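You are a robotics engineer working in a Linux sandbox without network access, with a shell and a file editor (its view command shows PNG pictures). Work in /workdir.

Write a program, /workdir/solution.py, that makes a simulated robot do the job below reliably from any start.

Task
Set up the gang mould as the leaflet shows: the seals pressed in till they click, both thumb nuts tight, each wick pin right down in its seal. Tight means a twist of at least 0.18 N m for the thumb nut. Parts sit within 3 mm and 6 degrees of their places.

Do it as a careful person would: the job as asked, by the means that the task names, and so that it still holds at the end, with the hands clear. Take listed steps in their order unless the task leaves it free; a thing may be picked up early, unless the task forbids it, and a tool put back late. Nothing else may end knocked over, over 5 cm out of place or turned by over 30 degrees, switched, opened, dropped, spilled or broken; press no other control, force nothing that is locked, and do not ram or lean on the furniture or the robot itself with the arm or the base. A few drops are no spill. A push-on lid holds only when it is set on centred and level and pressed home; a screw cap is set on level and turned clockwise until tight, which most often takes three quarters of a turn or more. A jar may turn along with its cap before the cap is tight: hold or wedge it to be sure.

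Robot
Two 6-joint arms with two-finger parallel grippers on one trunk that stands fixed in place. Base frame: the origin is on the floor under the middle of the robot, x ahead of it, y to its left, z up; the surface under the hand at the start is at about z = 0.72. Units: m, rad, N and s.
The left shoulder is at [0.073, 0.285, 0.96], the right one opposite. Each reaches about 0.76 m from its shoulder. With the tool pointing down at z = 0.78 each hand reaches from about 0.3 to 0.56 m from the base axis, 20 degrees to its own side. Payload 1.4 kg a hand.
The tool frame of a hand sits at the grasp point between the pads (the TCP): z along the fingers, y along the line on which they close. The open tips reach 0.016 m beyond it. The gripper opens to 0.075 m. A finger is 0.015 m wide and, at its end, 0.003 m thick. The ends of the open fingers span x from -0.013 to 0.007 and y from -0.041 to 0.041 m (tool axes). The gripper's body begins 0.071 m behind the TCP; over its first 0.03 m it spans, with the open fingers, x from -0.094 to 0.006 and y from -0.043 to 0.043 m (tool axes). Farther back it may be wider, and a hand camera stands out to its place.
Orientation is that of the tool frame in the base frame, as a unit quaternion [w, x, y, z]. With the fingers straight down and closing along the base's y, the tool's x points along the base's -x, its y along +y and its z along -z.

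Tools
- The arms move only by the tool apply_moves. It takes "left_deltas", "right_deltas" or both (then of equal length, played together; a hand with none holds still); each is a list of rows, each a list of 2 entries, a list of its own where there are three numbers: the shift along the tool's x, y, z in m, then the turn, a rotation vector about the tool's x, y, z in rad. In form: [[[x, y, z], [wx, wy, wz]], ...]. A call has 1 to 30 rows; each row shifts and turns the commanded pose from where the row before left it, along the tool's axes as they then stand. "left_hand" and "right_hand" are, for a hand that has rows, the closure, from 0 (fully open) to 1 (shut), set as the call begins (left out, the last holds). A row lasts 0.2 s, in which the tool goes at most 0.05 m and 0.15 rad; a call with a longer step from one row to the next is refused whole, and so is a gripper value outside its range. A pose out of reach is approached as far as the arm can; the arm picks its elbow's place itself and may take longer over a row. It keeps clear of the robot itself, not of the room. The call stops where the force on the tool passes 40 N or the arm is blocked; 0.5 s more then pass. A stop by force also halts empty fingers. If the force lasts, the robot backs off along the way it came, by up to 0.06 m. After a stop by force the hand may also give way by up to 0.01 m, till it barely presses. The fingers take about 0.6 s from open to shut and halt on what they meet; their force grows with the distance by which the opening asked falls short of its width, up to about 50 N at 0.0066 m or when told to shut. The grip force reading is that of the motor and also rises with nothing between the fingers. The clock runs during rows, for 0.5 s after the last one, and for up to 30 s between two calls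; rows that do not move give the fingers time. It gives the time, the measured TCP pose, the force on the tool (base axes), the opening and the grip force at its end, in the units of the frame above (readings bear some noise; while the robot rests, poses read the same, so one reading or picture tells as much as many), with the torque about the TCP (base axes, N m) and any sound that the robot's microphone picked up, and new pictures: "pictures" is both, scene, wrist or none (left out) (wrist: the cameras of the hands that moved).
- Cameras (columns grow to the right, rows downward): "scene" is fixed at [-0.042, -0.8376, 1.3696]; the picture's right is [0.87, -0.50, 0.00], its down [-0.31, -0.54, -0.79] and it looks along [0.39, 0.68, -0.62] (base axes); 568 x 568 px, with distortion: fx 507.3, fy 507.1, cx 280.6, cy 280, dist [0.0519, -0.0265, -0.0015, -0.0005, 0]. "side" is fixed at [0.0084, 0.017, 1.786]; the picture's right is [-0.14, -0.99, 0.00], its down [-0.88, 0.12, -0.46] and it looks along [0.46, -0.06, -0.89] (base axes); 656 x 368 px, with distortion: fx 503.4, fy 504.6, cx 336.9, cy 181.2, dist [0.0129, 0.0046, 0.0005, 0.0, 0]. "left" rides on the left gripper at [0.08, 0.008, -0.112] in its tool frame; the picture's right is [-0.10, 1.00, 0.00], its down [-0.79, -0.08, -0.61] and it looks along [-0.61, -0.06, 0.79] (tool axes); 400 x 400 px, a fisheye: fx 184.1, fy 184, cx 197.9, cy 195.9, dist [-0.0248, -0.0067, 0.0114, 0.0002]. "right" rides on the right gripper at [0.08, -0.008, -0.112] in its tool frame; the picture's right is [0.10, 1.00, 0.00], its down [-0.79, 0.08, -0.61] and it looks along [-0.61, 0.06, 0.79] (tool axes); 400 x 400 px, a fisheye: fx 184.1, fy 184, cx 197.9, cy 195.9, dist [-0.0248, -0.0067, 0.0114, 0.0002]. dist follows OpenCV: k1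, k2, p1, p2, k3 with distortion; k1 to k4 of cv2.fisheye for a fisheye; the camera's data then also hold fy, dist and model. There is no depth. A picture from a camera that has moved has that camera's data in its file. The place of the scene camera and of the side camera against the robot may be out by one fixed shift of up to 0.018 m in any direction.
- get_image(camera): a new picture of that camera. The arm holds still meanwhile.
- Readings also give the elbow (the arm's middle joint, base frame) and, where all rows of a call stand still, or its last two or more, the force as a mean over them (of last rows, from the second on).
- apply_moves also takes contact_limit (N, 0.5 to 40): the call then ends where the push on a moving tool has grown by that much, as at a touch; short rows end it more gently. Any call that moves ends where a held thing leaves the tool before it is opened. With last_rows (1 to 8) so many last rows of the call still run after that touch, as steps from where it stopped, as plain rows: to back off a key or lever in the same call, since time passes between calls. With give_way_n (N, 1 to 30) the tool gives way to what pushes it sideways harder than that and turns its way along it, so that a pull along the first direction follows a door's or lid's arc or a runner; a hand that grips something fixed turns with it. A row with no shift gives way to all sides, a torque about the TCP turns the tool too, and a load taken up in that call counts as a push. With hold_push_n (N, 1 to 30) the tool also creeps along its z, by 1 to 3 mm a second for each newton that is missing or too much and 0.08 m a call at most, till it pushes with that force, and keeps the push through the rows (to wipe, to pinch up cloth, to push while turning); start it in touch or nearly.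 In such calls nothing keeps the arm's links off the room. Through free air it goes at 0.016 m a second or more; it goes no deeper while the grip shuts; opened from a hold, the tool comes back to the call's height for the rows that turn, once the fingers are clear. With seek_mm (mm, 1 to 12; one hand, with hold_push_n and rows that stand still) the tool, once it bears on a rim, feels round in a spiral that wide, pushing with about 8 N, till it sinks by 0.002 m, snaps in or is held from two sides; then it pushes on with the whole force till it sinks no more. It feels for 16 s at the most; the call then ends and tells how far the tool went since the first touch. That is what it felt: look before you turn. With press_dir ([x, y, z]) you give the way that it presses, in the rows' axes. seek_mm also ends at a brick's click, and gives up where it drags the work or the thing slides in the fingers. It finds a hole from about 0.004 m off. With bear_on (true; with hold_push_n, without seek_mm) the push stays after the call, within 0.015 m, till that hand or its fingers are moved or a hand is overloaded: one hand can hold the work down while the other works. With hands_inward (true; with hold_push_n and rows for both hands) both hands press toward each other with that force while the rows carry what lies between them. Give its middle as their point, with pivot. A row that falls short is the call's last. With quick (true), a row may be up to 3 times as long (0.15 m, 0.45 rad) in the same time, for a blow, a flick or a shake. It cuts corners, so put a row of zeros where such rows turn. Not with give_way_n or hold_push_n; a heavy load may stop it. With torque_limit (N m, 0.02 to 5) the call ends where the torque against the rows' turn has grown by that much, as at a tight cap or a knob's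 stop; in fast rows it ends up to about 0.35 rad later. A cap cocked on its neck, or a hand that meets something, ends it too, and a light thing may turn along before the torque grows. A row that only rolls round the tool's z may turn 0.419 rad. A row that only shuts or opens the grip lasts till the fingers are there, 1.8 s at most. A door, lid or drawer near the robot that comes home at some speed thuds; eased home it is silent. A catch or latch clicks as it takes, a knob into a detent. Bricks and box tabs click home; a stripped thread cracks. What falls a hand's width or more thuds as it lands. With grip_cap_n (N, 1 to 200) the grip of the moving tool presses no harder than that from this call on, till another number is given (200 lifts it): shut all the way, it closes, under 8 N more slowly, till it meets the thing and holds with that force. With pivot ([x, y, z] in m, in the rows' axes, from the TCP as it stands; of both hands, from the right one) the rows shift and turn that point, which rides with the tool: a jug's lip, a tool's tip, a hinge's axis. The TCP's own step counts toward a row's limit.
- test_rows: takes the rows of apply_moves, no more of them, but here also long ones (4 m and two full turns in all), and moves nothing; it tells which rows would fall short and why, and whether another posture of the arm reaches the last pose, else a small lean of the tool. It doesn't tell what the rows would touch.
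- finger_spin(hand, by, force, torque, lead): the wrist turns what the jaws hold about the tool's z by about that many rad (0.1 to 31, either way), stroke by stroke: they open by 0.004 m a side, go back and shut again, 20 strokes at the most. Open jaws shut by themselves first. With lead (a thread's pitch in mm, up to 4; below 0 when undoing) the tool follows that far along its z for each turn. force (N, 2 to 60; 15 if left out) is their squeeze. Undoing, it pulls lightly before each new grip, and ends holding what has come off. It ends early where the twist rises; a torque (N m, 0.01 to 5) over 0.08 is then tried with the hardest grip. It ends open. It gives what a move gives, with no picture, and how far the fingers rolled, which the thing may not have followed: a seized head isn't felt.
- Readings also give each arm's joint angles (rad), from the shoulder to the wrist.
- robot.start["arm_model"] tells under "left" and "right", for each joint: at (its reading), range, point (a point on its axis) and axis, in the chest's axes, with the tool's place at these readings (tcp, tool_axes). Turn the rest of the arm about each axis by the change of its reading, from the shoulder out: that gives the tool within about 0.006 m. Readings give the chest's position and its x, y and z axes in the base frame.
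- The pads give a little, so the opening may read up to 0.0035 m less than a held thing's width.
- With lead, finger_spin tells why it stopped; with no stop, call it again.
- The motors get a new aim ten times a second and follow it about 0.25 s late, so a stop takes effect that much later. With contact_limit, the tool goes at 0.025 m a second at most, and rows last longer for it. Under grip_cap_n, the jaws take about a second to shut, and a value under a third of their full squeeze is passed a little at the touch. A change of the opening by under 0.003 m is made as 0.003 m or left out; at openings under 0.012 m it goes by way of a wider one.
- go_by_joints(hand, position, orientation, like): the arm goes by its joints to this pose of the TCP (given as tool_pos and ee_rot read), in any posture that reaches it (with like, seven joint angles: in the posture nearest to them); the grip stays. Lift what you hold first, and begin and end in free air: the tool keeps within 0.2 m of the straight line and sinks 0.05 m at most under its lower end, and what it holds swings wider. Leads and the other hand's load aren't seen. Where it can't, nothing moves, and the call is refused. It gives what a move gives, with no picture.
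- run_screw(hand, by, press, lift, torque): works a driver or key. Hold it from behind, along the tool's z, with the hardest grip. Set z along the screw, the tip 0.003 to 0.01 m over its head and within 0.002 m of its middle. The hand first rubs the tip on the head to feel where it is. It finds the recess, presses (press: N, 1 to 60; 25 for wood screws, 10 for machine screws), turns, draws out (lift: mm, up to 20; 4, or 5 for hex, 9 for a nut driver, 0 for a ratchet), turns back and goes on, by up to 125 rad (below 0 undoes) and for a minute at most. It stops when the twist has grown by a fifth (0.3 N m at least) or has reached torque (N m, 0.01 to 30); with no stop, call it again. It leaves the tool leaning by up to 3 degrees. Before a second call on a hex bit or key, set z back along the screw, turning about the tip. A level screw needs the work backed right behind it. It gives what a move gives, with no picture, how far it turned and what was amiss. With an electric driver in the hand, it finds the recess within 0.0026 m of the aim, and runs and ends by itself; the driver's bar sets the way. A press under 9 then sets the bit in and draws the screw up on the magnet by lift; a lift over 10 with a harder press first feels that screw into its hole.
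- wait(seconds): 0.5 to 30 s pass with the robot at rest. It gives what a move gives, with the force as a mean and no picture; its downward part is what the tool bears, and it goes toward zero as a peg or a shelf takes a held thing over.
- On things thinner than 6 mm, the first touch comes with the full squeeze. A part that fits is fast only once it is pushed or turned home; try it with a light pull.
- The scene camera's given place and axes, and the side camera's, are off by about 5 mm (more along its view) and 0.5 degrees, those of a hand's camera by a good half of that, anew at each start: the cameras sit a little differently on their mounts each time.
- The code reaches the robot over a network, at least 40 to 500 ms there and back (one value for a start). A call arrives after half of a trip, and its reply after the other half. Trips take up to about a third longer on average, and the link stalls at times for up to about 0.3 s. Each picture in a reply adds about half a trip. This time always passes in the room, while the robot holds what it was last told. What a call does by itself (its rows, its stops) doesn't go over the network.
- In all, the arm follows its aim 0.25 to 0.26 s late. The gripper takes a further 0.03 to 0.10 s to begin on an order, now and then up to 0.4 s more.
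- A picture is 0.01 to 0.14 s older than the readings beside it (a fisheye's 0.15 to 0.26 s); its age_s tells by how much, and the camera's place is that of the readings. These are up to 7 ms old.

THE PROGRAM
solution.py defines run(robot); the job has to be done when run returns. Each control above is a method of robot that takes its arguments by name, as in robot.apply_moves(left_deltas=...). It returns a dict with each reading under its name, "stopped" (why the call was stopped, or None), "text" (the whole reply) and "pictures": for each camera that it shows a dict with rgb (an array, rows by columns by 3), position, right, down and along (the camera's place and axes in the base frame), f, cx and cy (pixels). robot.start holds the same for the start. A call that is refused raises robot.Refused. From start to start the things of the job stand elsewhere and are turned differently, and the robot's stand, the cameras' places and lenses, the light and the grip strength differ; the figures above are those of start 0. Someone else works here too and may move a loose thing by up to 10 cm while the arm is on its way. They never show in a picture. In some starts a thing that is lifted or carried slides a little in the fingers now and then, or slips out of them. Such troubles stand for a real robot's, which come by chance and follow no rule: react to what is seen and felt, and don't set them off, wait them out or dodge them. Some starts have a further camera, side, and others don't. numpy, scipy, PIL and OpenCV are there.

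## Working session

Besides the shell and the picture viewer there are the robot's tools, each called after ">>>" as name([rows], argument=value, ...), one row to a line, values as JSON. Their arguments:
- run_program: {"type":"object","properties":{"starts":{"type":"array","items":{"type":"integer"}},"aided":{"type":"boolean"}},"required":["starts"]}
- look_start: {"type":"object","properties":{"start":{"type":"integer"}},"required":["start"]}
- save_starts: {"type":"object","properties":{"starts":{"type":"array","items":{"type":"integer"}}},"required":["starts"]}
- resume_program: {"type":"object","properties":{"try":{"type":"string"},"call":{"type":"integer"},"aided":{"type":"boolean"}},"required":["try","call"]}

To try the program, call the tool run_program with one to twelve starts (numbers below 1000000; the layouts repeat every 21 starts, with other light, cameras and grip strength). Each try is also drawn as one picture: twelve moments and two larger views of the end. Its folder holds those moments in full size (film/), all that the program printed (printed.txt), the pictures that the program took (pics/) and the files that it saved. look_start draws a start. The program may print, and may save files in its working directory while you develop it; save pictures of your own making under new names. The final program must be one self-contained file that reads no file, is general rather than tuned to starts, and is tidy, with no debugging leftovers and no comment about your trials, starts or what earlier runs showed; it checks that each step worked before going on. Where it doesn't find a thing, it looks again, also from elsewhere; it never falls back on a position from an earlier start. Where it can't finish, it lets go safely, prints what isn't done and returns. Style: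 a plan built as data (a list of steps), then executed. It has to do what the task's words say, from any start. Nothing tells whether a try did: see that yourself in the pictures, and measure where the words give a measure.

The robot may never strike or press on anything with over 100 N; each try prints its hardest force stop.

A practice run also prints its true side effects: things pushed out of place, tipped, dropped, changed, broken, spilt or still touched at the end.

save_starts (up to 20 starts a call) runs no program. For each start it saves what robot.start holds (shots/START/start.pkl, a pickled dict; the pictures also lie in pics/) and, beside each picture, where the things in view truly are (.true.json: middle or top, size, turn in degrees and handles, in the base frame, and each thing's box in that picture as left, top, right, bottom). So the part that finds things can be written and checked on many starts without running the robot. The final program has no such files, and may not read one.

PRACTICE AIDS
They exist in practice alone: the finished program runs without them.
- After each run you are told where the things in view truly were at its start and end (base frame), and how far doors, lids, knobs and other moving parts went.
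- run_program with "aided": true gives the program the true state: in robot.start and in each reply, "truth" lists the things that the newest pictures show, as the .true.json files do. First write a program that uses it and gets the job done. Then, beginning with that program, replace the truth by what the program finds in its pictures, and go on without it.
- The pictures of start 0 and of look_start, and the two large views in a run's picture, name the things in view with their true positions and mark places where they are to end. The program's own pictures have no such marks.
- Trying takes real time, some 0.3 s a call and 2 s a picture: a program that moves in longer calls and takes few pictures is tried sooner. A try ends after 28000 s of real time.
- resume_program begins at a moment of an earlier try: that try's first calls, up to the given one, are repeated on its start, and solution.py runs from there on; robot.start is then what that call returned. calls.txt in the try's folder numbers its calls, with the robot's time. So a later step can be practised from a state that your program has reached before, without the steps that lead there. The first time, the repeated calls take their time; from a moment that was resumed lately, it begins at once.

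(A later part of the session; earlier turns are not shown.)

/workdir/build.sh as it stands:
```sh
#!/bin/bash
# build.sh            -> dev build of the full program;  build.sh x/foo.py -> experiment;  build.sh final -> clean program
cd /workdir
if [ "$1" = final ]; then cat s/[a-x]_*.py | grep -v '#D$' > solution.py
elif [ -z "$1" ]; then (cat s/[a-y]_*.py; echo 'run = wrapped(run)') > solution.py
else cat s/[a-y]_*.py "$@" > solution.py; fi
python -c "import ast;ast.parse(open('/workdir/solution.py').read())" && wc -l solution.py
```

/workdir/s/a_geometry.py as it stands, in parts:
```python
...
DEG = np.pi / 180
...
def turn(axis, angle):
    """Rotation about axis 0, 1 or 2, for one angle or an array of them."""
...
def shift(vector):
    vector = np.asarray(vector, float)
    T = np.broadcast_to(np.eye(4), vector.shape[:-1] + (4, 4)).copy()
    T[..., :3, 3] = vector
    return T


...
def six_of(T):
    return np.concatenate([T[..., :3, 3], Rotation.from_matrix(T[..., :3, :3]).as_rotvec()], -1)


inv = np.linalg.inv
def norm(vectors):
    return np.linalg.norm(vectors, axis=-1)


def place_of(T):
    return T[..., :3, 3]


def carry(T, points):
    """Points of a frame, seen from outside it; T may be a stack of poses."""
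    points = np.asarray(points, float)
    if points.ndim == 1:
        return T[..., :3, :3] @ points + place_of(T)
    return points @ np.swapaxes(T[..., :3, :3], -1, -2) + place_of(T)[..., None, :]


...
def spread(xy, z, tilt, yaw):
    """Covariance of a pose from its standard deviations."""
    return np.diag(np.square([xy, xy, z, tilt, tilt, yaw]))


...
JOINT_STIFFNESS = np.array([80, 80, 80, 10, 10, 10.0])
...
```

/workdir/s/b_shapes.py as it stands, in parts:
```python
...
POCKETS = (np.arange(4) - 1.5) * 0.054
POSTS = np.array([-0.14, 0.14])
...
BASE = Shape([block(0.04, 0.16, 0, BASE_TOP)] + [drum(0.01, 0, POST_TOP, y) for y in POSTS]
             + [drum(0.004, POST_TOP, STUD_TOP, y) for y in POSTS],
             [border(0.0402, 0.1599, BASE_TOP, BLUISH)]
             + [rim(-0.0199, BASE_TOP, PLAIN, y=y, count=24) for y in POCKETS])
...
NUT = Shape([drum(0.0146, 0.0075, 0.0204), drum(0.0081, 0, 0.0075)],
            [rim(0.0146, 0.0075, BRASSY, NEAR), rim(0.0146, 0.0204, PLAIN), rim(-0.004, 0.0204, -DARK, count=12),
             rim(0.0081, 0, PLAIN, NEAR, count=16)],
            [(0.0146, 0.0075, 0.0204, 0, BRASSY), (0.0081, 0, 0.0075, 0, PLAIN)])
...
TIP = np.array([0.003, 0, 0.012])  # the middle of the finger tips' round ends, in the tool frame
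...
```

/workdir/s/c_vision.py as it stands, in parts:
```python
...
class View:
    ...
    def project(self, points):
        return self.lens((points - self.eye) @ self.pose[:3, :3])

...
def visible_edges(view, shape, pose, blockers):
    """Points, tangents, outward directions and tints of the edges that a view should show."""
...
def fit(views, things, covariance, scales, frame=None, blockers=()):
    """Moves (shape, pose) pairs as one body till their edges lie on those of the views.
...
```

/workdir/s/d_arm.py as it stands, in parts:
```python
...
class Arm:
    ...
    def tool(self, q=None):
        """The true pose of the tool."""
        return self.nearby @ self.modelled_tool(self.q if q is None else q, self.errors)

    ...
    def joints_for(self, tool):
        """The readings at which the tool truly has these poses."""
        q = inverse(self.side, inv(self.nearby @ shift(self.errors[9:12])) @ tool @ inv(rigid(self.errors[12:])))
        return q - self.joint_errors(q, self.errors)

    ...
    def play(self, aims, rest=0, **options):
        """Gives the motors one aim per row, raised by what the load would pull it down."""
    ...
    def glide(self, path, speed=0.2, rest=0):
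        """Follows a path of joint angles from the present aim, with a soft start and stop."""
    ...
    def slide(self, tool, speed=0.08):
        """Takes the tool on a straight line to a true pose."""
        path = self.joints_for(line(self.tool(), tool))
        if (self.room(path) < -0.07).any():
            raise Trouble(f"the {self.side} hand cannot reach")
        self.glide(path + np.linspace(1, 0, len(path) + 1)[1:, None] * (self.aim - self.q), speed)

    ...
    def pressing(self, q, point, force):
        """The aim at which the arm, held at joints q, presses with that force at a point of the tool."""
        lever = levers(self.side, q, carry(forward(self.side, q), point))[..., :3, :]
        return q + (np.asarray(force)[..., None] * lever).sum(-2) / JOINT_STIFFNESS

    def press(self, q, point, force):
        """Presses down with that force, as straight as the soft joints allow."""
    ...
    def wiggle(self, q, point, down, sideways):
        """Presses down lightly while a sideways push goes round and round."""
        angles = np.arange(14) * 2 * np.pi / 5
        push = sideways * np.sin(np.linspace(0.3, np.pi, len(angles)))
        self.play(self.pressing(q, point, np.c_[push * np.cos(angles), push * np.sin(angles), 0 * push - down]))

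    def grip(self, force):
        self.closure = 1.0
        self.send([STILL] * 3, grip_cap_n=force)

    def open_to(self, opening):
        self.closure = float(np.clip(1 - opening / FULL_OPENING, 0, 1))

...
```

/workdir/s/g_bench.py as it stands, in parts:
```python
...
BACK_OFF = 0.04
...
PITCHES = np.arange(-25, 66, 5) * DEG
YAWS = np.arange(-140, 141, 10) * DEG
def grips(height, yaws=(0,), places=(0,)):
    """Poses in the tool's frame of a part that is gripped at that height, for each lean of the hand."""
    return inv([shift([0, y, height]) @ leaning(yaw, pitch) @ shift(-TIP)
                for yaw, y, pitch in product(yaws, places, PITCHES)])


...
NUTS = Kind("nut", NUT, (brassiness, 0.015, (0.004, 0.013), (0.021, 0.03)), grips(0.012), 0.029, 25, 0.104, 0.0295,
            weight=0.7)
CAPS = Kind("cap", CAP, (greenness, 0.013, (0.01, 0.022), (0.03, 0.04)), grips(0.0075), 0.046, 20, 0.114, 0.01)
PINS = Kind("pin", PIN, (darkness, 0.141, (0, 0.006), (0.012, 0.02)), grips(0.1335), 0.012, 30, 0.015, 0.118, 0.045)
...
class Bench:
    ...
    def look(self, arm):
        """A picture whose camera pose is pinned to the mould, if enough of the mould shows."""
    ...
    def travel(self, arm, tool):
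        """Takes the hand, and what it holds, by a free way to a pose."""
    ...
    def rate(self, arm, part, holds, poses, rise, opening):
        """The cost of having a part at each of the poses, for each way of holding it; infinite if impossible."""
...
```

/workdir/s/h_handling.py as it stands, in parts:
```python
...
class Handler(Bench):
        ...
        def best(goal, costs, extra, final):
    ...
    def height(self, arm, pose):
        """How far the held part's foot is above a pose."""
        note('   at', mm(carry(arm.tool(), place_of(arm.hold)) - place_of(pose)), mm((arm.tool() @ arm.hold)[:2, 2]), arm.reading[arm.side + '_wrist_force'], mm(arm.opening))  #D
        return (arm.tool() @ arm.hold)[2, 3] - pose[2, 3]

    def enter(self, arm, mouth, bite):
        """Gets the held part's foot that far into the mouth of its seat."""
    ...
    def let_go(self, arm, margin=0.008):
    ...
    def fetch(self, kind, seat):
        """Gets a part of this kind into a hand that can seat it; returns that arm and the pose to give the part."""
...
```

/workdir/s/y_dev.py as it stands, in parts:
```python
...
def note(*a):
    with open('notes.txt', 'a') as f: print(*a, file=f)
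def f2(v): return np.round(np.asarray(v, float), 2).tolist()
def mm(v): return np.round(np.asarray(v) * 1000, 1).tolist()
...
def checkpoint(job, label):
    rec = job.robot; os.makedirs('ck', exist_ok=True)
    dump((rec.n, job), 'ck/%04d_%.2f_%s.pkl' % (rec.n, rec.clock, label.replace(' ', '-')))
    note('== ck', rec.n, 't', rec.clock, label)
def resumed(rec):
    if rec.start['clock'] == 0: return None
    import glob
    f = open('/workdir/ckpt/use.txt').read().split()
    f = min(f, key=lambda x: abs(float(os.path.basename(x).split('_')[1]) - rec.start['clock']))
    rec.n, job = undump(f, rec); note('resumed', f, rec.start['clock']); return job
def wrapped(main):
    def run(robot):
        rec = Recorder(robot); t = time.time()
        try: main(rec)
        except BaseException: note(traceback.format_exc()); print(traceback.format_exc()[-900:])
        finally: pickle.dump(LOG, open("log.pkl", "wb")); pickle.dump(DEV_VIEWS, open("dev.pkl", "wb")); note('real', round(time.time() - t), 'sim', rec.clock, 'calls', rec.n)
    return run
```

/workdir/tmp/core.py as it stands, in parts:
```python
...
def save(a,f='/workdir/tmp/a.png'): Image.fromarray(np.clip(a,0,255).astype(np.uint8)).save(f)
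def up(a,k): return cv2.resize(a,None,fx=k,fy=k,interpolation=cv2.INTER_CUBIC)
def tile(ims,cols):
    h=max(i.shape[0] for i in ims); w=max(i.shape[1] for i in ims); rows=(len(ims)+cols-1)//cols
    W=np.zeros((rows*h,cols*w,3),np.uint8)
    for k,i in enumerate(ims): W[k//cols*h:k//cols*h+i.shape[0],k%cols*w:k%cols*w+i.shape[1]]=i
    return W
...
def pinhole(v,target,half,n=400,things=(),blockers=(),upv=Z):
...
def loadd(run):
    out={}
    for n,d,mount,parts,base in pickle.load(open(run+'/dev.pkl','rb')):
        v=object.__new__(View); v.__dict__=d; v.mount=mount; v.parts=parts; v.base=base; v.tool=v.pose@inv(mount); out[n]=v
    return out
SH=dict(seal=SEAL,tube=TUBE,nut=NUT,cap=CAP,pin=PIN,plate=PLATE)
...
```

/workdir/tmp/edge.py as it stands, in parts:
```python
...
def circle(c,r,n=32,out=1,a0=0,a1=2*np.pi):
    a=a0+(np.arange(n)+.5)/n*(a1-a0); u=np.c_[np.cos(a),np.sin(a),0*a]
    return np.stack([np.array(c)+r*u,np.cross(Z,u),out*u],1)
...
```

```bash
cd /workdir && cat > tmp/v1.py <<'E'
exec(open('/workdir/tmp/core.py').read())
D=loadd('runs/013_start9'); ims=[]
for n in (16,35,46,57):
    v=D[n]; g=v.base@shift([0,-.14,.104]); best=[]
    for h in np.arange(0,.04 if n==16 else .012,.002):
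        m=fit([v],[(NUT,shift(h*Z)@g)],spread(.0005,.002,1e-3,1e-5),(2,1.5,1,1)); best.append((m.support,m))
    m=max(best,key=lambda t:t[0])[1]; print(n,m.support,(place_of(m.pose)-place_of(g))*1000)
    ims.append(pinhole(v,carry(g,[0,0,.018]),.04,400,[(NUT,m.pose)]))
v=D[35]; im=up(v.rgb,2)
for sh,p in [(BASE,v.base)]+[(SH[n],p) for n,p in v.parts if n in('plate','tube')]:
    for u in v.project(visible_edges(v,sh,p,[(SH[n],q) for n,q in v.parts if q is not p])[0]): cv2.circle(im,(int(u[0]*2+1),int(u[1]*2+1)),1,(255,255,0),-1)
save(np.hstack([tile(ims,2),im]))
E
python tmp/v1.py
```

```text
16 0.7555555555555555 [ 0.0104  0.0663 34.0937]
35 0.5517241379310345 [0.2827 0.1347 7.1691]
46 0.625 [0.0525 0.0666 7.1027]
57 0.6615384615384615 [-0.2269  0.1763  7.7676]
```

View /workdir/tmp/a.png

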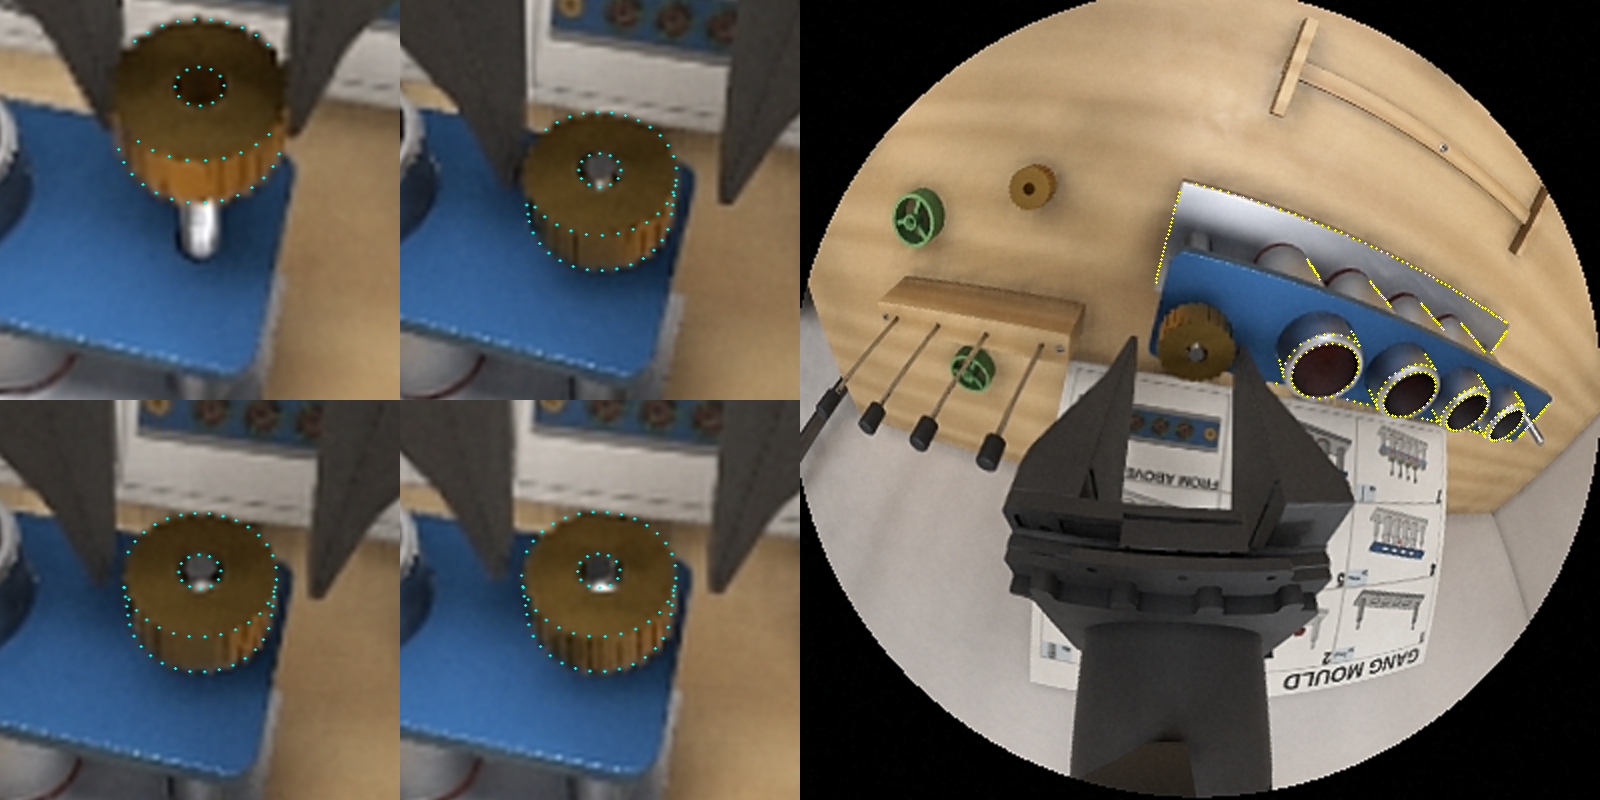

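```bash
cd /workdir && cat > x/e5.py <<'E'
def main(robot):
    b = resumed(robot); arm = b.arms[1]; nut = arm.part
    b.let_go(arm, .01); seat = b.base @ shift([0, POSTS[0], NUTS.seat]); nut.pose = seat; nut.seated = True
    holds = grips(.0145); best = []
    for a in b.arms:
        c = b.rate(a, nut, holds, seat @ turn(2, YAWS), 0.004, NUTS.width + .012)
        for k, row in enumerate(c):
            for i in range(len(YAWS)):
                for j in range(i + 3, min(i + 15, len(YAWS))):
                    best.append((row[i:j + 1].max() + 8 / (j - i), a, k, i, j))
    c, arm, k, i, j = min(best, key=lambda t: t[0]); note(c, arm.side, PITCHES[k] / DEG, YAWS[[i, j]] / DEG)
    tools = seat @ turn(2, np.linspace(YAWS[j], YAWS[i], int((j - i) * 10 / 8) + 2)) @ inv(holds[k])
    arm.open_to(NUTS.width + .012); b.travel(arm, tools[0] @ shift(-BACK_OFF * Z)); b.look(arm); arm.slide(tools[0]); b.look(arm); arm.slide(tools[0])
    q = arm.joints_for(tools); per = (q[-1] - q[-2]) / (YAWS[j] - YAWS[i]) * (len(q) - 1); note(f2(per)); high = 0; force = 15
    for n in range(30):
        arm.closure = 1.; arm.play(np.vstack([q[:1]] * 3 + [arm.pressing(q[1:], TIP, -1 * Z)]), grip_cap_n=force)
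        tq = (JOINT_STIFFNESS * (q[-1] - arm.q + arm.pressing(q[-1], TIP, -1 * Z) - q[-1])) @ per
        note('stroke', n, force, f2(tq), arm.reading['right_moment'], mm(q[-1] - arm.q), mm(arm.opening), arm.reading['right_grasp_force'], arm.reading['clock'])
        if tq > .3:
            high += 1
            if high == 1: checkpoint(b, 'tight')
            if high > 7: break
            force = (15, 15, 20, 25, 30, 40, 200, 200)[high]
        arm.open_to(NUTS.width + .012); arm.play(np.vstack([q[-1:], q[::-1]]))
        if n % 5 == 0: b.look(arm)
    arm.open_to(NUTS.width + .012); arm.play(q[-1:], 2); b.look(arm)
run = wrapped(main)
E
./build.sh x/e5.py; ls /workdir/runs/013_start9/ck/* > ckpt/use.txt; python tmp/dry.py 725.5; grep -v '^   ' tmp/rp/notes.txt | cut -c1-200 | head -5
```

```text
1302 solution.py
Traceback (most recent call last):
  File "<string>", line 1272, in run
  File "<string>", line 1301, in main
  File "<string>", line 573, in play
  File "<string>", line 564, in send
  File "<string>", line 1236, in call
  File "/workdir/tmp/dry.py", line 19, in f
    assert norm(row[0])<=.05 and norm(row[1])<=.15,row
           ^^^^^^^^^^^^^^^^^^^^^^^^^^^^^^^^^^^^^^^
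AssertionError: [[0.005333398769527986, -0.00013307602729850654, 0.002255142449427816], [0.1961666930668917, -0.00673400777785228, 2.4361723262481494]]

resumed /workdir/runs/013_start9/ck/0387_725.50_nut-on.pkl 725.5
0.7587809338296171 right 5.0 [-50.  90.]
[-0.03, -0.1, 0.18, -0.01, -0.04, -0.97]
stroke 0 15 0.0 [0.05, -0.04, -0.06] [0.0, -5.1, -2.9, 1.4, 2.1, 0.1] 41.0 0.1 740.2000000000002
stroke 1 15 0.0 [0.05, -0.04, -0.06] [0.0, -5.1, -2.9, 1.4, 2.1, 0.1] 41.0 0.1 750.1000000000003
```

>>> resume_program(try="013_start9", call=387, aided=true)

```text
start 9: the program ran to its end; ended at 824 s after 27 calls; force stops 0; side effects: none; picture: runs/014_start9/film.png
truly, at the start (base frame, m): mould tube middle [0.404, 0.394, 0.772], turned 115.0 degrees; centring cap middle [0.636, -0.354, 0.729], turned 35.0 degrees; wick pin middle [0.559, -0.266, 0.797], turned -90.0 degrees; mould tube middle [0.335, 0.217, 0.772], turned -16.0 degrees; centring cap middle [0.486, -0.396, 0.729], turned -82.0 degrees; wick pin middle [0.559, -0.312, 0.797], turned -90.0 degrees; mould tube middle [0.5, 0.3, 0.772], turned -168.0 degrees; centring cap middle [0.263, -0.065, 0.729], turned -88.0 degrees; wick pin middle [0.56, -0.357, 0.797], turned -90.0 degrees; mould tube middle [0.689, 0.257, 0.772], turned 151.0 degrees; centring cap middle [0.402, -0.477, 0.729], turned 43.0 degrees; wick pin middle [0.561, -0.404, 0.797], turned -90.0 degrees; clamp plate middle [0.34, -0.035, 0.736], turned -90.0 degrees; tip seal middle [0.266, 0.09, 0.729], turned -69.0 degrees; tip seal middle [0.306, 0.341, 0.729], turned 119.0 degrees; tip seal middle [0.468, 0.211, 0.729], turned -86.0 degrees
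truly, at the end (base frame, m): mould tube middle [0.475, -0.062, 0.792], turned 56.0 degrees; centring cap middle [0.636, -0.354, 0.729], turned 35.0 degrees; wick pin middle [0.559, -0.266, 0.797], turned -90.0 degrees; mould tube middle [0.474, -0.116, 0.792], turned -54.0 degrees; centring cap middle [0.486, -0.396, 0.729], turned -82.0 degrees; wick pin middle [0.559, -0.312, 0.797], turned -90.0 degrees; mould tube middle [0.475, -0.008, 0.792], turned 134.0 degrees; centring cap middle [0.263, -0.065, 0.729], turned -88.0 degrees; wick pin middle [0.56, -0.357, 0.797], turned -90.0 degrees; mould tube middle [0.474, 0.046, 0.792], turned 93.0 degrees; centring cap middle [0.402, -0.477, 0.729], turned 43.0 degrees; wick pin middle [0.561, -0.404, 0.797], turned -90.0 degrees; clamp plate middle [0.475, -0.034, 0.82], turned -90.0 degrees; tip seal middle [0.475, -0.062, 0.741], turned 21.0 degrees; tip seal middle [0.475, -0.008, 0.741], turned -93.0 degrees; tip seal middle [0.475, 0.046, 0.741], turned -110.0 degrees
```

```bash
cd /workdir && cut -c1-170 runs/014_start9/notes.txt | grep -v 'settle' | head -130
```

```text
resumed /workdir/runs/013_start9/ck/0387_725.50_nut-on.pkl 725.5
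0.7587809338296171 right 5.0 [-50.  90.]
   look 5 (235, 0.95, [-1.0, 0.9, 0.6])
   look 7 (147, 0.98, [-0.3, 0.9, 1.0])
[-0.04, -0.1, 0.18, -0.01, -0.04, -0.97]
stroke 0 15 0.57 [0.01, 0.04, 0.06] [-1.4, -13.4, 23.8, -13.5, 2.7, -12.1] 29.5 14.9 745.1
== ck 396 t 745.1 tight
   look 11 (116, 0.97, [-0.1, -0.3, 0.9])
stroke 1 15 0.57 [-0.02, 0.17, 0.08] [-5.9, -21.8, 25.0, -14.7, -0.5, -2.6] 29.1 13.6 757.4
stroke 2 20 0.48 [-0.06, 0.19, 0.12] [-1.8, -16.2, 21.7, -11.9, 3.2, -4.3] 28.9 17.0 768.3
stroke 3 25 0.66 [0.0, -0.12, 0.07] [-0.2, -23.4, 26.0, -14.1, -6.2, -10.1] 29.5 26.6 778.8
stroke 4 30 0.64 [-0.07, -0.03, 0.06] [-1.2, -22.0, 25.8, -15.2, -6.2, -9.1] 28.7 25.9 789.3
stroke 5 40 0.7 [0.02, 0.23, 0.06] [-0.4, -23.6, 26.0, -13.6, -6.2, -14.3] 28.9 35.2 799.5
   look 22 (117, 0.99, [-0.2, 0.0, 0.8])
stroke 6 200 0.89 [0.33, -0.39, 0.09] [0.9, -30.0, 35.2, -22.6, -11.2, -15.3] 28.9 55.0 811.0
stroke 7 200 0.76 [0.3, -0.14, 0.06] [2.6, -25.7, 27.5, -15.3, -15.9, -17.2] 28.3 55.2 821.1
   look 27 (185, 0.93, [-1.5, 0.7, 0.2])
real 136 sim 823.6 calls 414
```

```bash
cd /workdir && python - <<'E'
s=open('x/e5.py').read()
s=s.replace("10 / 8) + 2","10 / 17) + 2").replace("grip_cap_n=force)","grip_cap_n=force, quick=True)").replace("q[::-1]]))","q[::-1]]), quick=True)")
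s=s.replace("tq = (JOINT_STIFFNESS * (q[-1] - arm.q + arm.pressing(q[-1], TIP, -1 * Z) - q[-1])) @ per","tq = arm.reading['right_moment'][2]").replace("tq > .3","tq > .2").replace("range(30)","range(36)")
s=s.replace("if n % 5 == 0: b.look(arm)","if n % 6 == 0: b.look(arm)")
open('x/e5.py','w').write(s)
E
./build.sh x/e5.py
```

```text
1302 solution.py
```

>>> resume_program(try="013_start9", call=387, aided=true)

```text
start 9: the program ran to its end; ended at 863 s after 44 calls; force stops 0; side effects: gm nut2 is still touched; picture: runs/015_start9/film.png
truly, at the start (base frame, m): mould tube middle [0.404, 0.394, 0.772], turned 115.0 degrees; centring cap middle [0.636, -0.354, 0.729], turned 35.0 degrees; wick pin middle [0.559, -0.266, 0.797], turned -90.0 degrees; mould tube middle [0.335, 0.217, 0.772], turned -16.0 degrees; centring cap middle [0.486, -0.396, 0.729], turned -82.0 degrees; wick pin middle [0.559, -0.312, 0.797], turned -90.0 degrees; mould tube middle [0.5, 0.3, 0.772], turned -168.0 degrees; centring cap middle [0.263, -0.065, 0.729], turned -88.0 degrees; wick pin middle [0.56, -0.357, 0.797], turned -90.0 degrees; mould tube middle [0.689, 0.257, 0.772], turned 151.0 degrees; centring cap middle [0.402, -0.477, 0.729], turned 43.0 degrees; wick pin middle [0.561, -0.404, 0.797], turned -90.0 degrees; clamp plate middle [0.34, -0.035, 0.736], turned -90.0 degrees; tip seal middle [0.266, 0.09, 0.729], turned -69.0 degrees; tip seal middle [0.306, 0.341, 0.729], turned 119.0 degrees; tip seal middle [0.468, 0.211, 0.729], turned -86.0 degrees
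truly, at the end (base frame, m): mould tube middle [0.475, -0.062, 0.792], turned 56.0 degrees; centring cap middle [0.636, -0.354, 0.729], turned 35.0 degrees; wick pin middle [0.559, -0.266, 0.797], turned -90.0 degrees; mould tube middle [0.474, -0.116, 0.792], turned -54.0 degrees; centring cap middle [0.486, -0.396, 0.729], turned -82.0 degrees; wick pin middle [0.559, -0.312, 0.797], turned -90.0 degrees; mould tube middle [0.475, -0.008, 0.792], turned 134.0 degrees; centring cap middle [0.263, -0.065, 0.729], turned -88.0 degrees; wick pin middle [0.56, -0.357, 0.797], turned -90.0 degrees; mould tube middle [0.474, 0.046, 0.792], turned 93.0 degrees; centring cap middle [0.402, -0.477, 0.729], turned 43.0 degrees; wick pin middle [0.561, -0.404, 0.797], turned -90.0 degrees; clamp plate middle [0.475, -0.034, 0.82], turned -90.0 degrees; tip seal middle [0.475, -0.116, 0.741], turned -85.0 degrees; tip seal middle [0.475, -0.062, 0.741], turned 21.0 degrees; tip seal middle [0.475, -0.008, 0.741], turned -93.0 degrees
Traceback (most recent call last):
  File "solution.py", line 1272, in run
    try: main(rec)
         ~~~~^^^^^
  File "solution.py", line 1291, in main
    arm.closure = 1.; arm.play(np.vstack([q[:1]] * 3 + [arm.pressing(q[1:], TIP, -1 * Z)]), grip_cap_n=force, quick=True)
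                      ~~~~~~~~^^^^^^^^^^^^^^^^^^^^^^^^^^^^^^^^^^^^^^^^^^^^^^^^^^^^^^^^^^^^^^^^^^^^^^^^^^^^^^^^^^^^^^^^^^^
  File "solution.py", line 577, in play
    raise Trouble(f"the {self.side} arm stopped: {halted}")
<run_path>.Trouble: the right arm stopped: stopped in row 11 (right hand): the held thing left the tool; the commanded pose is now the measured one
```

```bash
cd /workdir && cut -c1-170 runs/015_start9/notes.txt | grep -v 'settle' | head -130
```

```text
resumed /workdir/runs/013_start9/ck/0387_725.50_nut-on.pkl 725.5
0.7587809338296171 right 5.0 [-50.  90.]
   look 5 (234, 0.93, [-1.0, 0.8, 0.8])
   look 7 (144, 0.97, [-0.3, 0.4, 0.9])
[-0.04, -0.1, 0.17, -0.01, -0.05, -0.96]
stroke 0 15 0.08 [0.07, -0.09, 0.08] [-5.5, -19.0, 24.4, -14.6, 9.8, -5.4] 29.5 14.9 743.3
   look 11 (120, 0.98, [0.1, 0.3, 0.6])
stroke 1 15 0.1 [0.14, -0.11, 0.1] [-4.9, -20.9, 23.9, -10.5, 11.0, -6.1] 29.3 13.8 751.6
stroke 2 15 0.06 [0.06, -0.09, 0.06] [-5.7, -22.8, 27.0, -13.8, 7.0, -5.1] 28.9 14.8 758.9
stroke 3 15 0.1 [-0.02, 0.01, 0.1] [-0.5, -23.8, 34.7, -21.9, -0.0, -12.9] 29.6 15.9 766.0
stroke 4 15 0.11 [0.02, -0.08, 0.11] [-1.0, -19.6, 19.3, -8.3, -0.3, -8.0] 28.9 14.3 773.2
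stroke 5 15 0.1 [-0.04, 0.18, 0.1] [0.1, -19.3, 20.0, -4.7, 0.6, -9.4] 29.3 14.3 780.4
stroke 6 15 0.08 [0.03, -0.11, 0.08] [-1.2, -25.2, 30.4, -19.4, 0.4, -7.5] 29.5 15.1 787.7
   look 24 (116, 0.97, [-0.3, -0.3, 0.8])
stroke 7 15 0.11 [0.04, -0.09, 0.11] [0.2, -21.1, 18.5, -4.2, 0.9, -9.3] 28.9 11.2 796.1
stroke 8 15 0.09 [0.08, -0.19, 0.09] [-0.9, -28.6, 32.9, -19.8, -0.9, -12.2] 29.5 15.4 803.2
stroke 9 15 0.1 [0.06, 0.08, 0.1] [-0.9, -28.0, 29.9, -14.2, 1.6, -12.4] 29.3 13.6 810.2
stroke 10 15 0.11 [0.02, -0.11, 0.11] [0.0, -23.0, 25.7, -12.7, -4.4, -13.4] 28.9 13.0 817.3
stroke 11 15 0.09 [0.14, -0.22, 0.09] [0.3, -28.7, 37.0, -22.1, 0.3, -13.6] 29.3 13.4 824.7
stroke 12 15 0.08 [0.11, -0.07, 0.08] [0.3, -25.8, 29.8, -16.4, -1.3, -16.2] 28.9 12.5 831.9
   look 37 (114, 0.98, [-0.2, 0.1, 0.6])
stroke 13 15 0.08 [0.08, 0.0, 0.08] [0.8, -31.3, 34.2, -17.9, 1.9, -14.0] 29.3 11.4 840.5
stroke 14 15 0.08 [0.0, 0.15, 0.08] [-3.6, -19.9, 22.8, -9.8, 0.8, -12.7] 29.3 13.8 847.7
stroke 15 15 0.34 [0.04, -0.04, 0.34] [-0.8, -32.8, 33.3, -13.2, -2.7, -41.1] 28.9 13.7 855.0
== ck 429 t 855.0 tight
   ! 44 stopped in row 11 (right hand): the held thing left the tool; the commanded pose is now the measured one
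Traceback (most recent call last):
  File "solution.py", line 1272, in run
    try: main(rec)
         ~~~~^^^^^
  File "solution.py", line 1291, in main
    arm.closure = 1.; arm.play(np.vstack([q[:1]] * 3 + [arm.pressing(q[1:], TIP, -1 * Z)]), grip_cap_n=force, quick=True)
                      ~~~~~~~~^^^^^^^^^^^^^^^^^^^^^^^^^^^^^^^^^^^^^^^^^^^^^^^^^^^^^^^^^^^^^^^^^^^^^^^^^^^^^^^^^^^^^^^^^^^
  File "solution.py", line 577, in play
    raise Trouble(f"the {self.side} arm stopped: {halted}")
<run_path>.Trouble: the right arm stopped: stopped in row 11 (right hand): the held thing left the tool; the commanded pose is now the measured one

real 197 sim 862.4 calls 431
```

```bash
cd /workdir
cat > x/e6.py <<'E'
def tr(b, arm, name):
    t = [t for t in arm.reading.get('truth', []) if name in t['name']]
    return [(t['centre'], t['tilt']) for t in t if abs(t['centre'][0] - b.base[0, 3]) < .04 and abs(t['centre'][1] - b.base[1, 3]) < .15]
def main(robot):
    b = resumed(robot); arm = b.arms[1]
    if robot.clock == 855.0:
        nut = [p for p in b.parts if p.kind is NUTS and p.seated][0]; hold = grips(.0145)[6]
        q = arm.joints_for(nut.pose @ turn(2, np.linspace(-30, -50, 6) * DEG) @ inv(hold))
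        for force in (20, 30, 40, 200):
            arm.open_to(.041); arm.play(q[-1:]); arm.glide(q[::-1]); arm.grip(force)
            try: arm.play(q)
            except Trouble as e: note(e)
            note('twist', force, arm.reading['right_moment'], mm(q[-1] - arm.q))
        arm.open_to(.041); arm.glide([arm.q], rest=2); v = b.look(arm); arm.slide(arm.tool() @ shift(-.04 * Z))
    for kind, ys in ((CAPS, POCKETS[:0:-1]), (PINS, POCKETS[:0:-1]), (CAPS, POCKETS[:1])):
      for y in ys:
        seat = b.base @ shift([0, y, kind.seat])
        if any(p.seated and p.kind is kind and norm(place_of(p.pose) - place_of(seat)) < .01 for p in b.parts): continue
        arm, goal = b.fetch(kind, seat); p = arm.part
        b.enter(arm, shift(kind.entry * Z) @ goal, min(kind.entry, .008)); foot = place_of(arm.hold)
        if kind is PINS:
            for z in (.05, .012, 0):
                T = shift(z * Z) @ goal @ inv(arm.hold); arm.slide(T, .05); b.height(arm, goal)
            arm.wiggle(arm.joints_for(T), TIP, 2., .8)
        b.height(arm, goal); q = arm.q
        for F in (5, 10, 15):
            arm.press(q, TIP if kind is PINS else foot, F); b.height(arm, goal)
            if 'snap' in arm.reading['text']: break
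        b.let_go(arm, .005); p.pose = seat; v = b.look(arm); p.seated = True; note(tr(b, arm, kind.name))
        m = fit([v], [(kind.shape, goal)], spread(.002, .003, .03, 1e-5), (5, 3, 2, 1.5, 1), blockers=[o.body for o in b.parts if o is not p]); note('  seen', mm(six_of(inv(goal) @ m.pose)), f2(m.support))
        checkpoint(b, kind.name)
run = wrapped(main)
E
./build.sh x/e6.py; ls /workdir/runs/015_start9/ck/* > ckpt/use.txt; python tmp/dry.py 855.0; grep -v '^   ' tmp/rp/notes.txt | grep -v 'seen\|^\[\]' | cut -c1-200 | head -25
```

```text
1307 solution.py
resumed /workdir/runs/015_start9/ck/0429_855.00_tight.pkl 855.0
twist 20 [0.05, -0.04, -0.06] [-0.0, 0.0, -0.0, 0.0, 0.0, 0.0]
twist 30 [0.05, -0.04, -0.06] [-0.0, 0.0, -0.0, 0.0, 0.0, 0.0]
twist 40 [0.05, -0.04, -0.06] [-0.0, 0.0, -0.0, 0.0, 0.0, 0.0]
twist 200 [0.05, -0.04, -0.06] [-0.0, 0.0, -0.0, 0.0, 0.0, 0.0]
move cap left [0.44, 15.0, -80.0, -28.03] [263.6, -74.8, 720.0] True
== ck 468 t 904.500000000001 cap
move cap right [0.6, 20.0, -20.0, 51.97] [417.5, -481.9, 720.0] True
== ck 488 t 931.3000000000014 cap
move cap right [0.69, 10.0, -90.0, 61.97] [497.7, -397.1, 720.0] True
== ck 507 t 960.4000000000019 cap
move pin right [1.38, 35.0, 0.0, 41.97] [565.7, -264.7, 724.0] True
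== ck 530 t 992.5000000000022 pin
move pin right [0.99, 30.0, 0.0, 31.97] [567.3, -310.3, 724.0] True
== ck 553 t 1024.6000000000026 pin
move pin right [0.73, 25.0, -10.0, 31.97] [570.0, -354.7, 724.0] True
== ck 576 t 1056.5000000000032 pin
move cap right [1.22, 30.0, -30.0, 51.97] [645.0, -350.4, 720.0] True
== ck 595 t 1080.6000000000038 cap
real 8 sim 1080.6000000000038 calls 595
```

```bash
cd /workdir && wc -l s/*.py x/*.py && cat x/e6.py && cat ckpt/use.txt
```

```text
  155 s/a_geometry.py
  173 s/b_shapes.py
  137 s/c_vision.py
  185 s/d_arm.py
  150 s/e_finding.py
   80 s/f_paths.py
  171 s/g_bench.py
  172 s/h_handling.py
   52 s/y_dev.py
   14 x/body.py
   32 x/e1.py
   26 x/e2.py
    9 x/e3.py
   23 x/e4.py
   27 x/e5.py
   32 x/e6.py
   12 x/survey.py
 1450 total
def tr(b, arm, name):
    t = [t for t in arm.reading.get('truth', []) if name in t['name']]
    return [(t['centre'], t['tilt']) for t in t if abs(t['centre'][0] - b.base[0, 3]) < .04 and abs(t['centre'][1] - b.base[1, 3]) < .15]
def main(robot):
    b = resumed(robot); arm = b.arms[1]
    if robot.clock == 855.0:
        nut = [p for p in b.parts if p.kind is NUTS and p.seated][0]; hold = grips(.0145)[6]
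        q = arm.joints_for(nut.pose @ turn(2, np.linspace(-30, -50, 6) * DEG) @ inv(hold))
        for force in (20, 30, 40, 200):
            arm.open_to(.041); arm.play(q[-1:]); arm.glide(q[::-1]); arm.grip(force)
            try: arm.play(q)
            except Trouble as e: note(e)
            note('twist', force, arm.reading['right_moment'], mm(q[-1] - arm.q))
        arm.open_to(.041); arm.glide([arm.q], rest=2); v = b.look(arm); arm.slide(arm.tool() @ shift(-.04 * Z))
    for kind, ys in ((CAPS, POCKETS[:0:-1]), (PINS, POCKETS[:0:-1]), (CAPS, POCKETS[:1])):
      for y in ys:
        seat = b.base @ shift([0, y, kind.seat])
        if any(p.seated and p.kind is kind and norm(place_of(p.pose) - place_of(seat)) < .01 for p in b.parts): continue
        arm, goal = b.fetch(kind, seat); p = arm.part
        b.enter(arm, shift(kind.entry * Z) @ goal, min(kind.entry, .008)); foot = place_of(arm.hold)
        if kind is PINS:
            for z in (.05, .012, 0):
                T = shift(z * Z) @ goal @ inv(arm.hold); arm.slide(T, .05); b.height(arm, goal)
            arm.wiggle(arm.joints_for(T), TIP, 2., .8)
        b.height(arm, goal); q = arm.q
        for F in (5, 10, 15):
            arm.press(q, TIP if kind is PINS else foot, F); b.height(arm, goal)
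            if 'snap' in arm.reading['text']: break
        b.let_go(arm, .005); p.pose = seat; v = b.look(arm); p.seated = True; note(tr(b, arm, kind.name))
        m = fit([v], [(kind.shape, goal)], spread(.002, .003, .03, 1e-5), (5, 3, 2, 1.5, 1), blockers=[o.body for o in b.parts if o is not p]); note('  seen', mm(six_of(inv(goal) @ m.pose)), f2(m.support))
        checkpoint(b, kind.name)
run = wrapped(main)
/workdir/runs/015_start9/ck/0429_855.00_tight.pkl
```

>>> resume_program(try="015_start9", call=429, aided=true)

```text
start 9: the program ran to its end; ended at 1342 s after 253 calls; force stops 0; side effects: none; picture: runs/016_start9/film.png
truly, at the start (base frame, m): mould tube middle [0.404, 0.394, 0.772], turned 115.0 degrees; centring cap middle [0.636, -0.354, 0.729], turned 35.0 degrees; wick pin middle [0.559, -0.266, 0.797], turned -90.0 degrees; mould tube middle [0.335, 0.217, 0.772], turned -16.0 degrees; centring cap middle [0.486, -0.396, 0.729], turned -82.0 degrees; wick pin middle [0.559, -0.312, 0.797], turned -90.0 degrees; mould tube middle [0.5, 0.3, 0.772], turned -168.0 degrees; centring cap middle [0.263, -0.065, 0.729], turned -88.0 degrees; wick pin middle [0.56, -0.357, 0.797], turned -90.0 degrees; mould tube middle [0.689, 0.257, 0.772], turned 151.0 degrees; centring cap middle [0.402, -0.477, 0.729], turned 43.0 degrees; wick pin middle [0.561, -0.404, 0.797], turned -90.0 degrees; clamp plate middle [0.34, -0.035, 0.736], turned -90.0 degrees; tip seal middle [0.266, 0.09, 0.729], turned -69.0 degrees; tip seal middle [0.306, 0.341, 0.729], turned 119.0 degrees; tip seal middle [0.468, 0.211, 0.729], turned -86.0 degrees
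truly, at the end (base frame, m): mould tube middle [0.475, -0.061, 0.792], turned 57.0 degrees; centring cap middle [0.473, -0.116, 0.847], turned 119.0 degrees; wick pin middle [0.466, 0.046, 0.808], turned -53.0 degrees; mould tube middle [0.474, -0.116, 0.792], turned -54.0 degrees; centring cap middle [0.475, -0.063, 0.846], turned 117.0 degrees; wick pin middle [0.466, -0.01, 0.808], turned -66.0 degrees; mould tube middle [0.475, -0.008, 0.792], turned 134.0 degrees; centring cap middle [0.477, 0.046, 0.846], turned 91.0 degrees; wick pin middle [0.481, -0.055, 0.823], turned -51.0 degrees; mould tube middle [0.475, 0.046, 0.792], turned 91.0 degrees; centring cap middle [0.476, -0.009, 0.846], turned -136.0 degrees; wick pin middle [0.561, -0.404, 0.797], turned -90.0 degrees; clamp plate middle [0.475, -0.034, 0.82], turned -90.0 degrees; tip seal middle [0.475, -0.116, 0.741], turned -85.0 degrees; tip seal middle [0.475, -0.062, 0.741], turned 21.0 degrees; tip seal middle [0.475, -0.008, 0.741], turned -93.0 degrees
```

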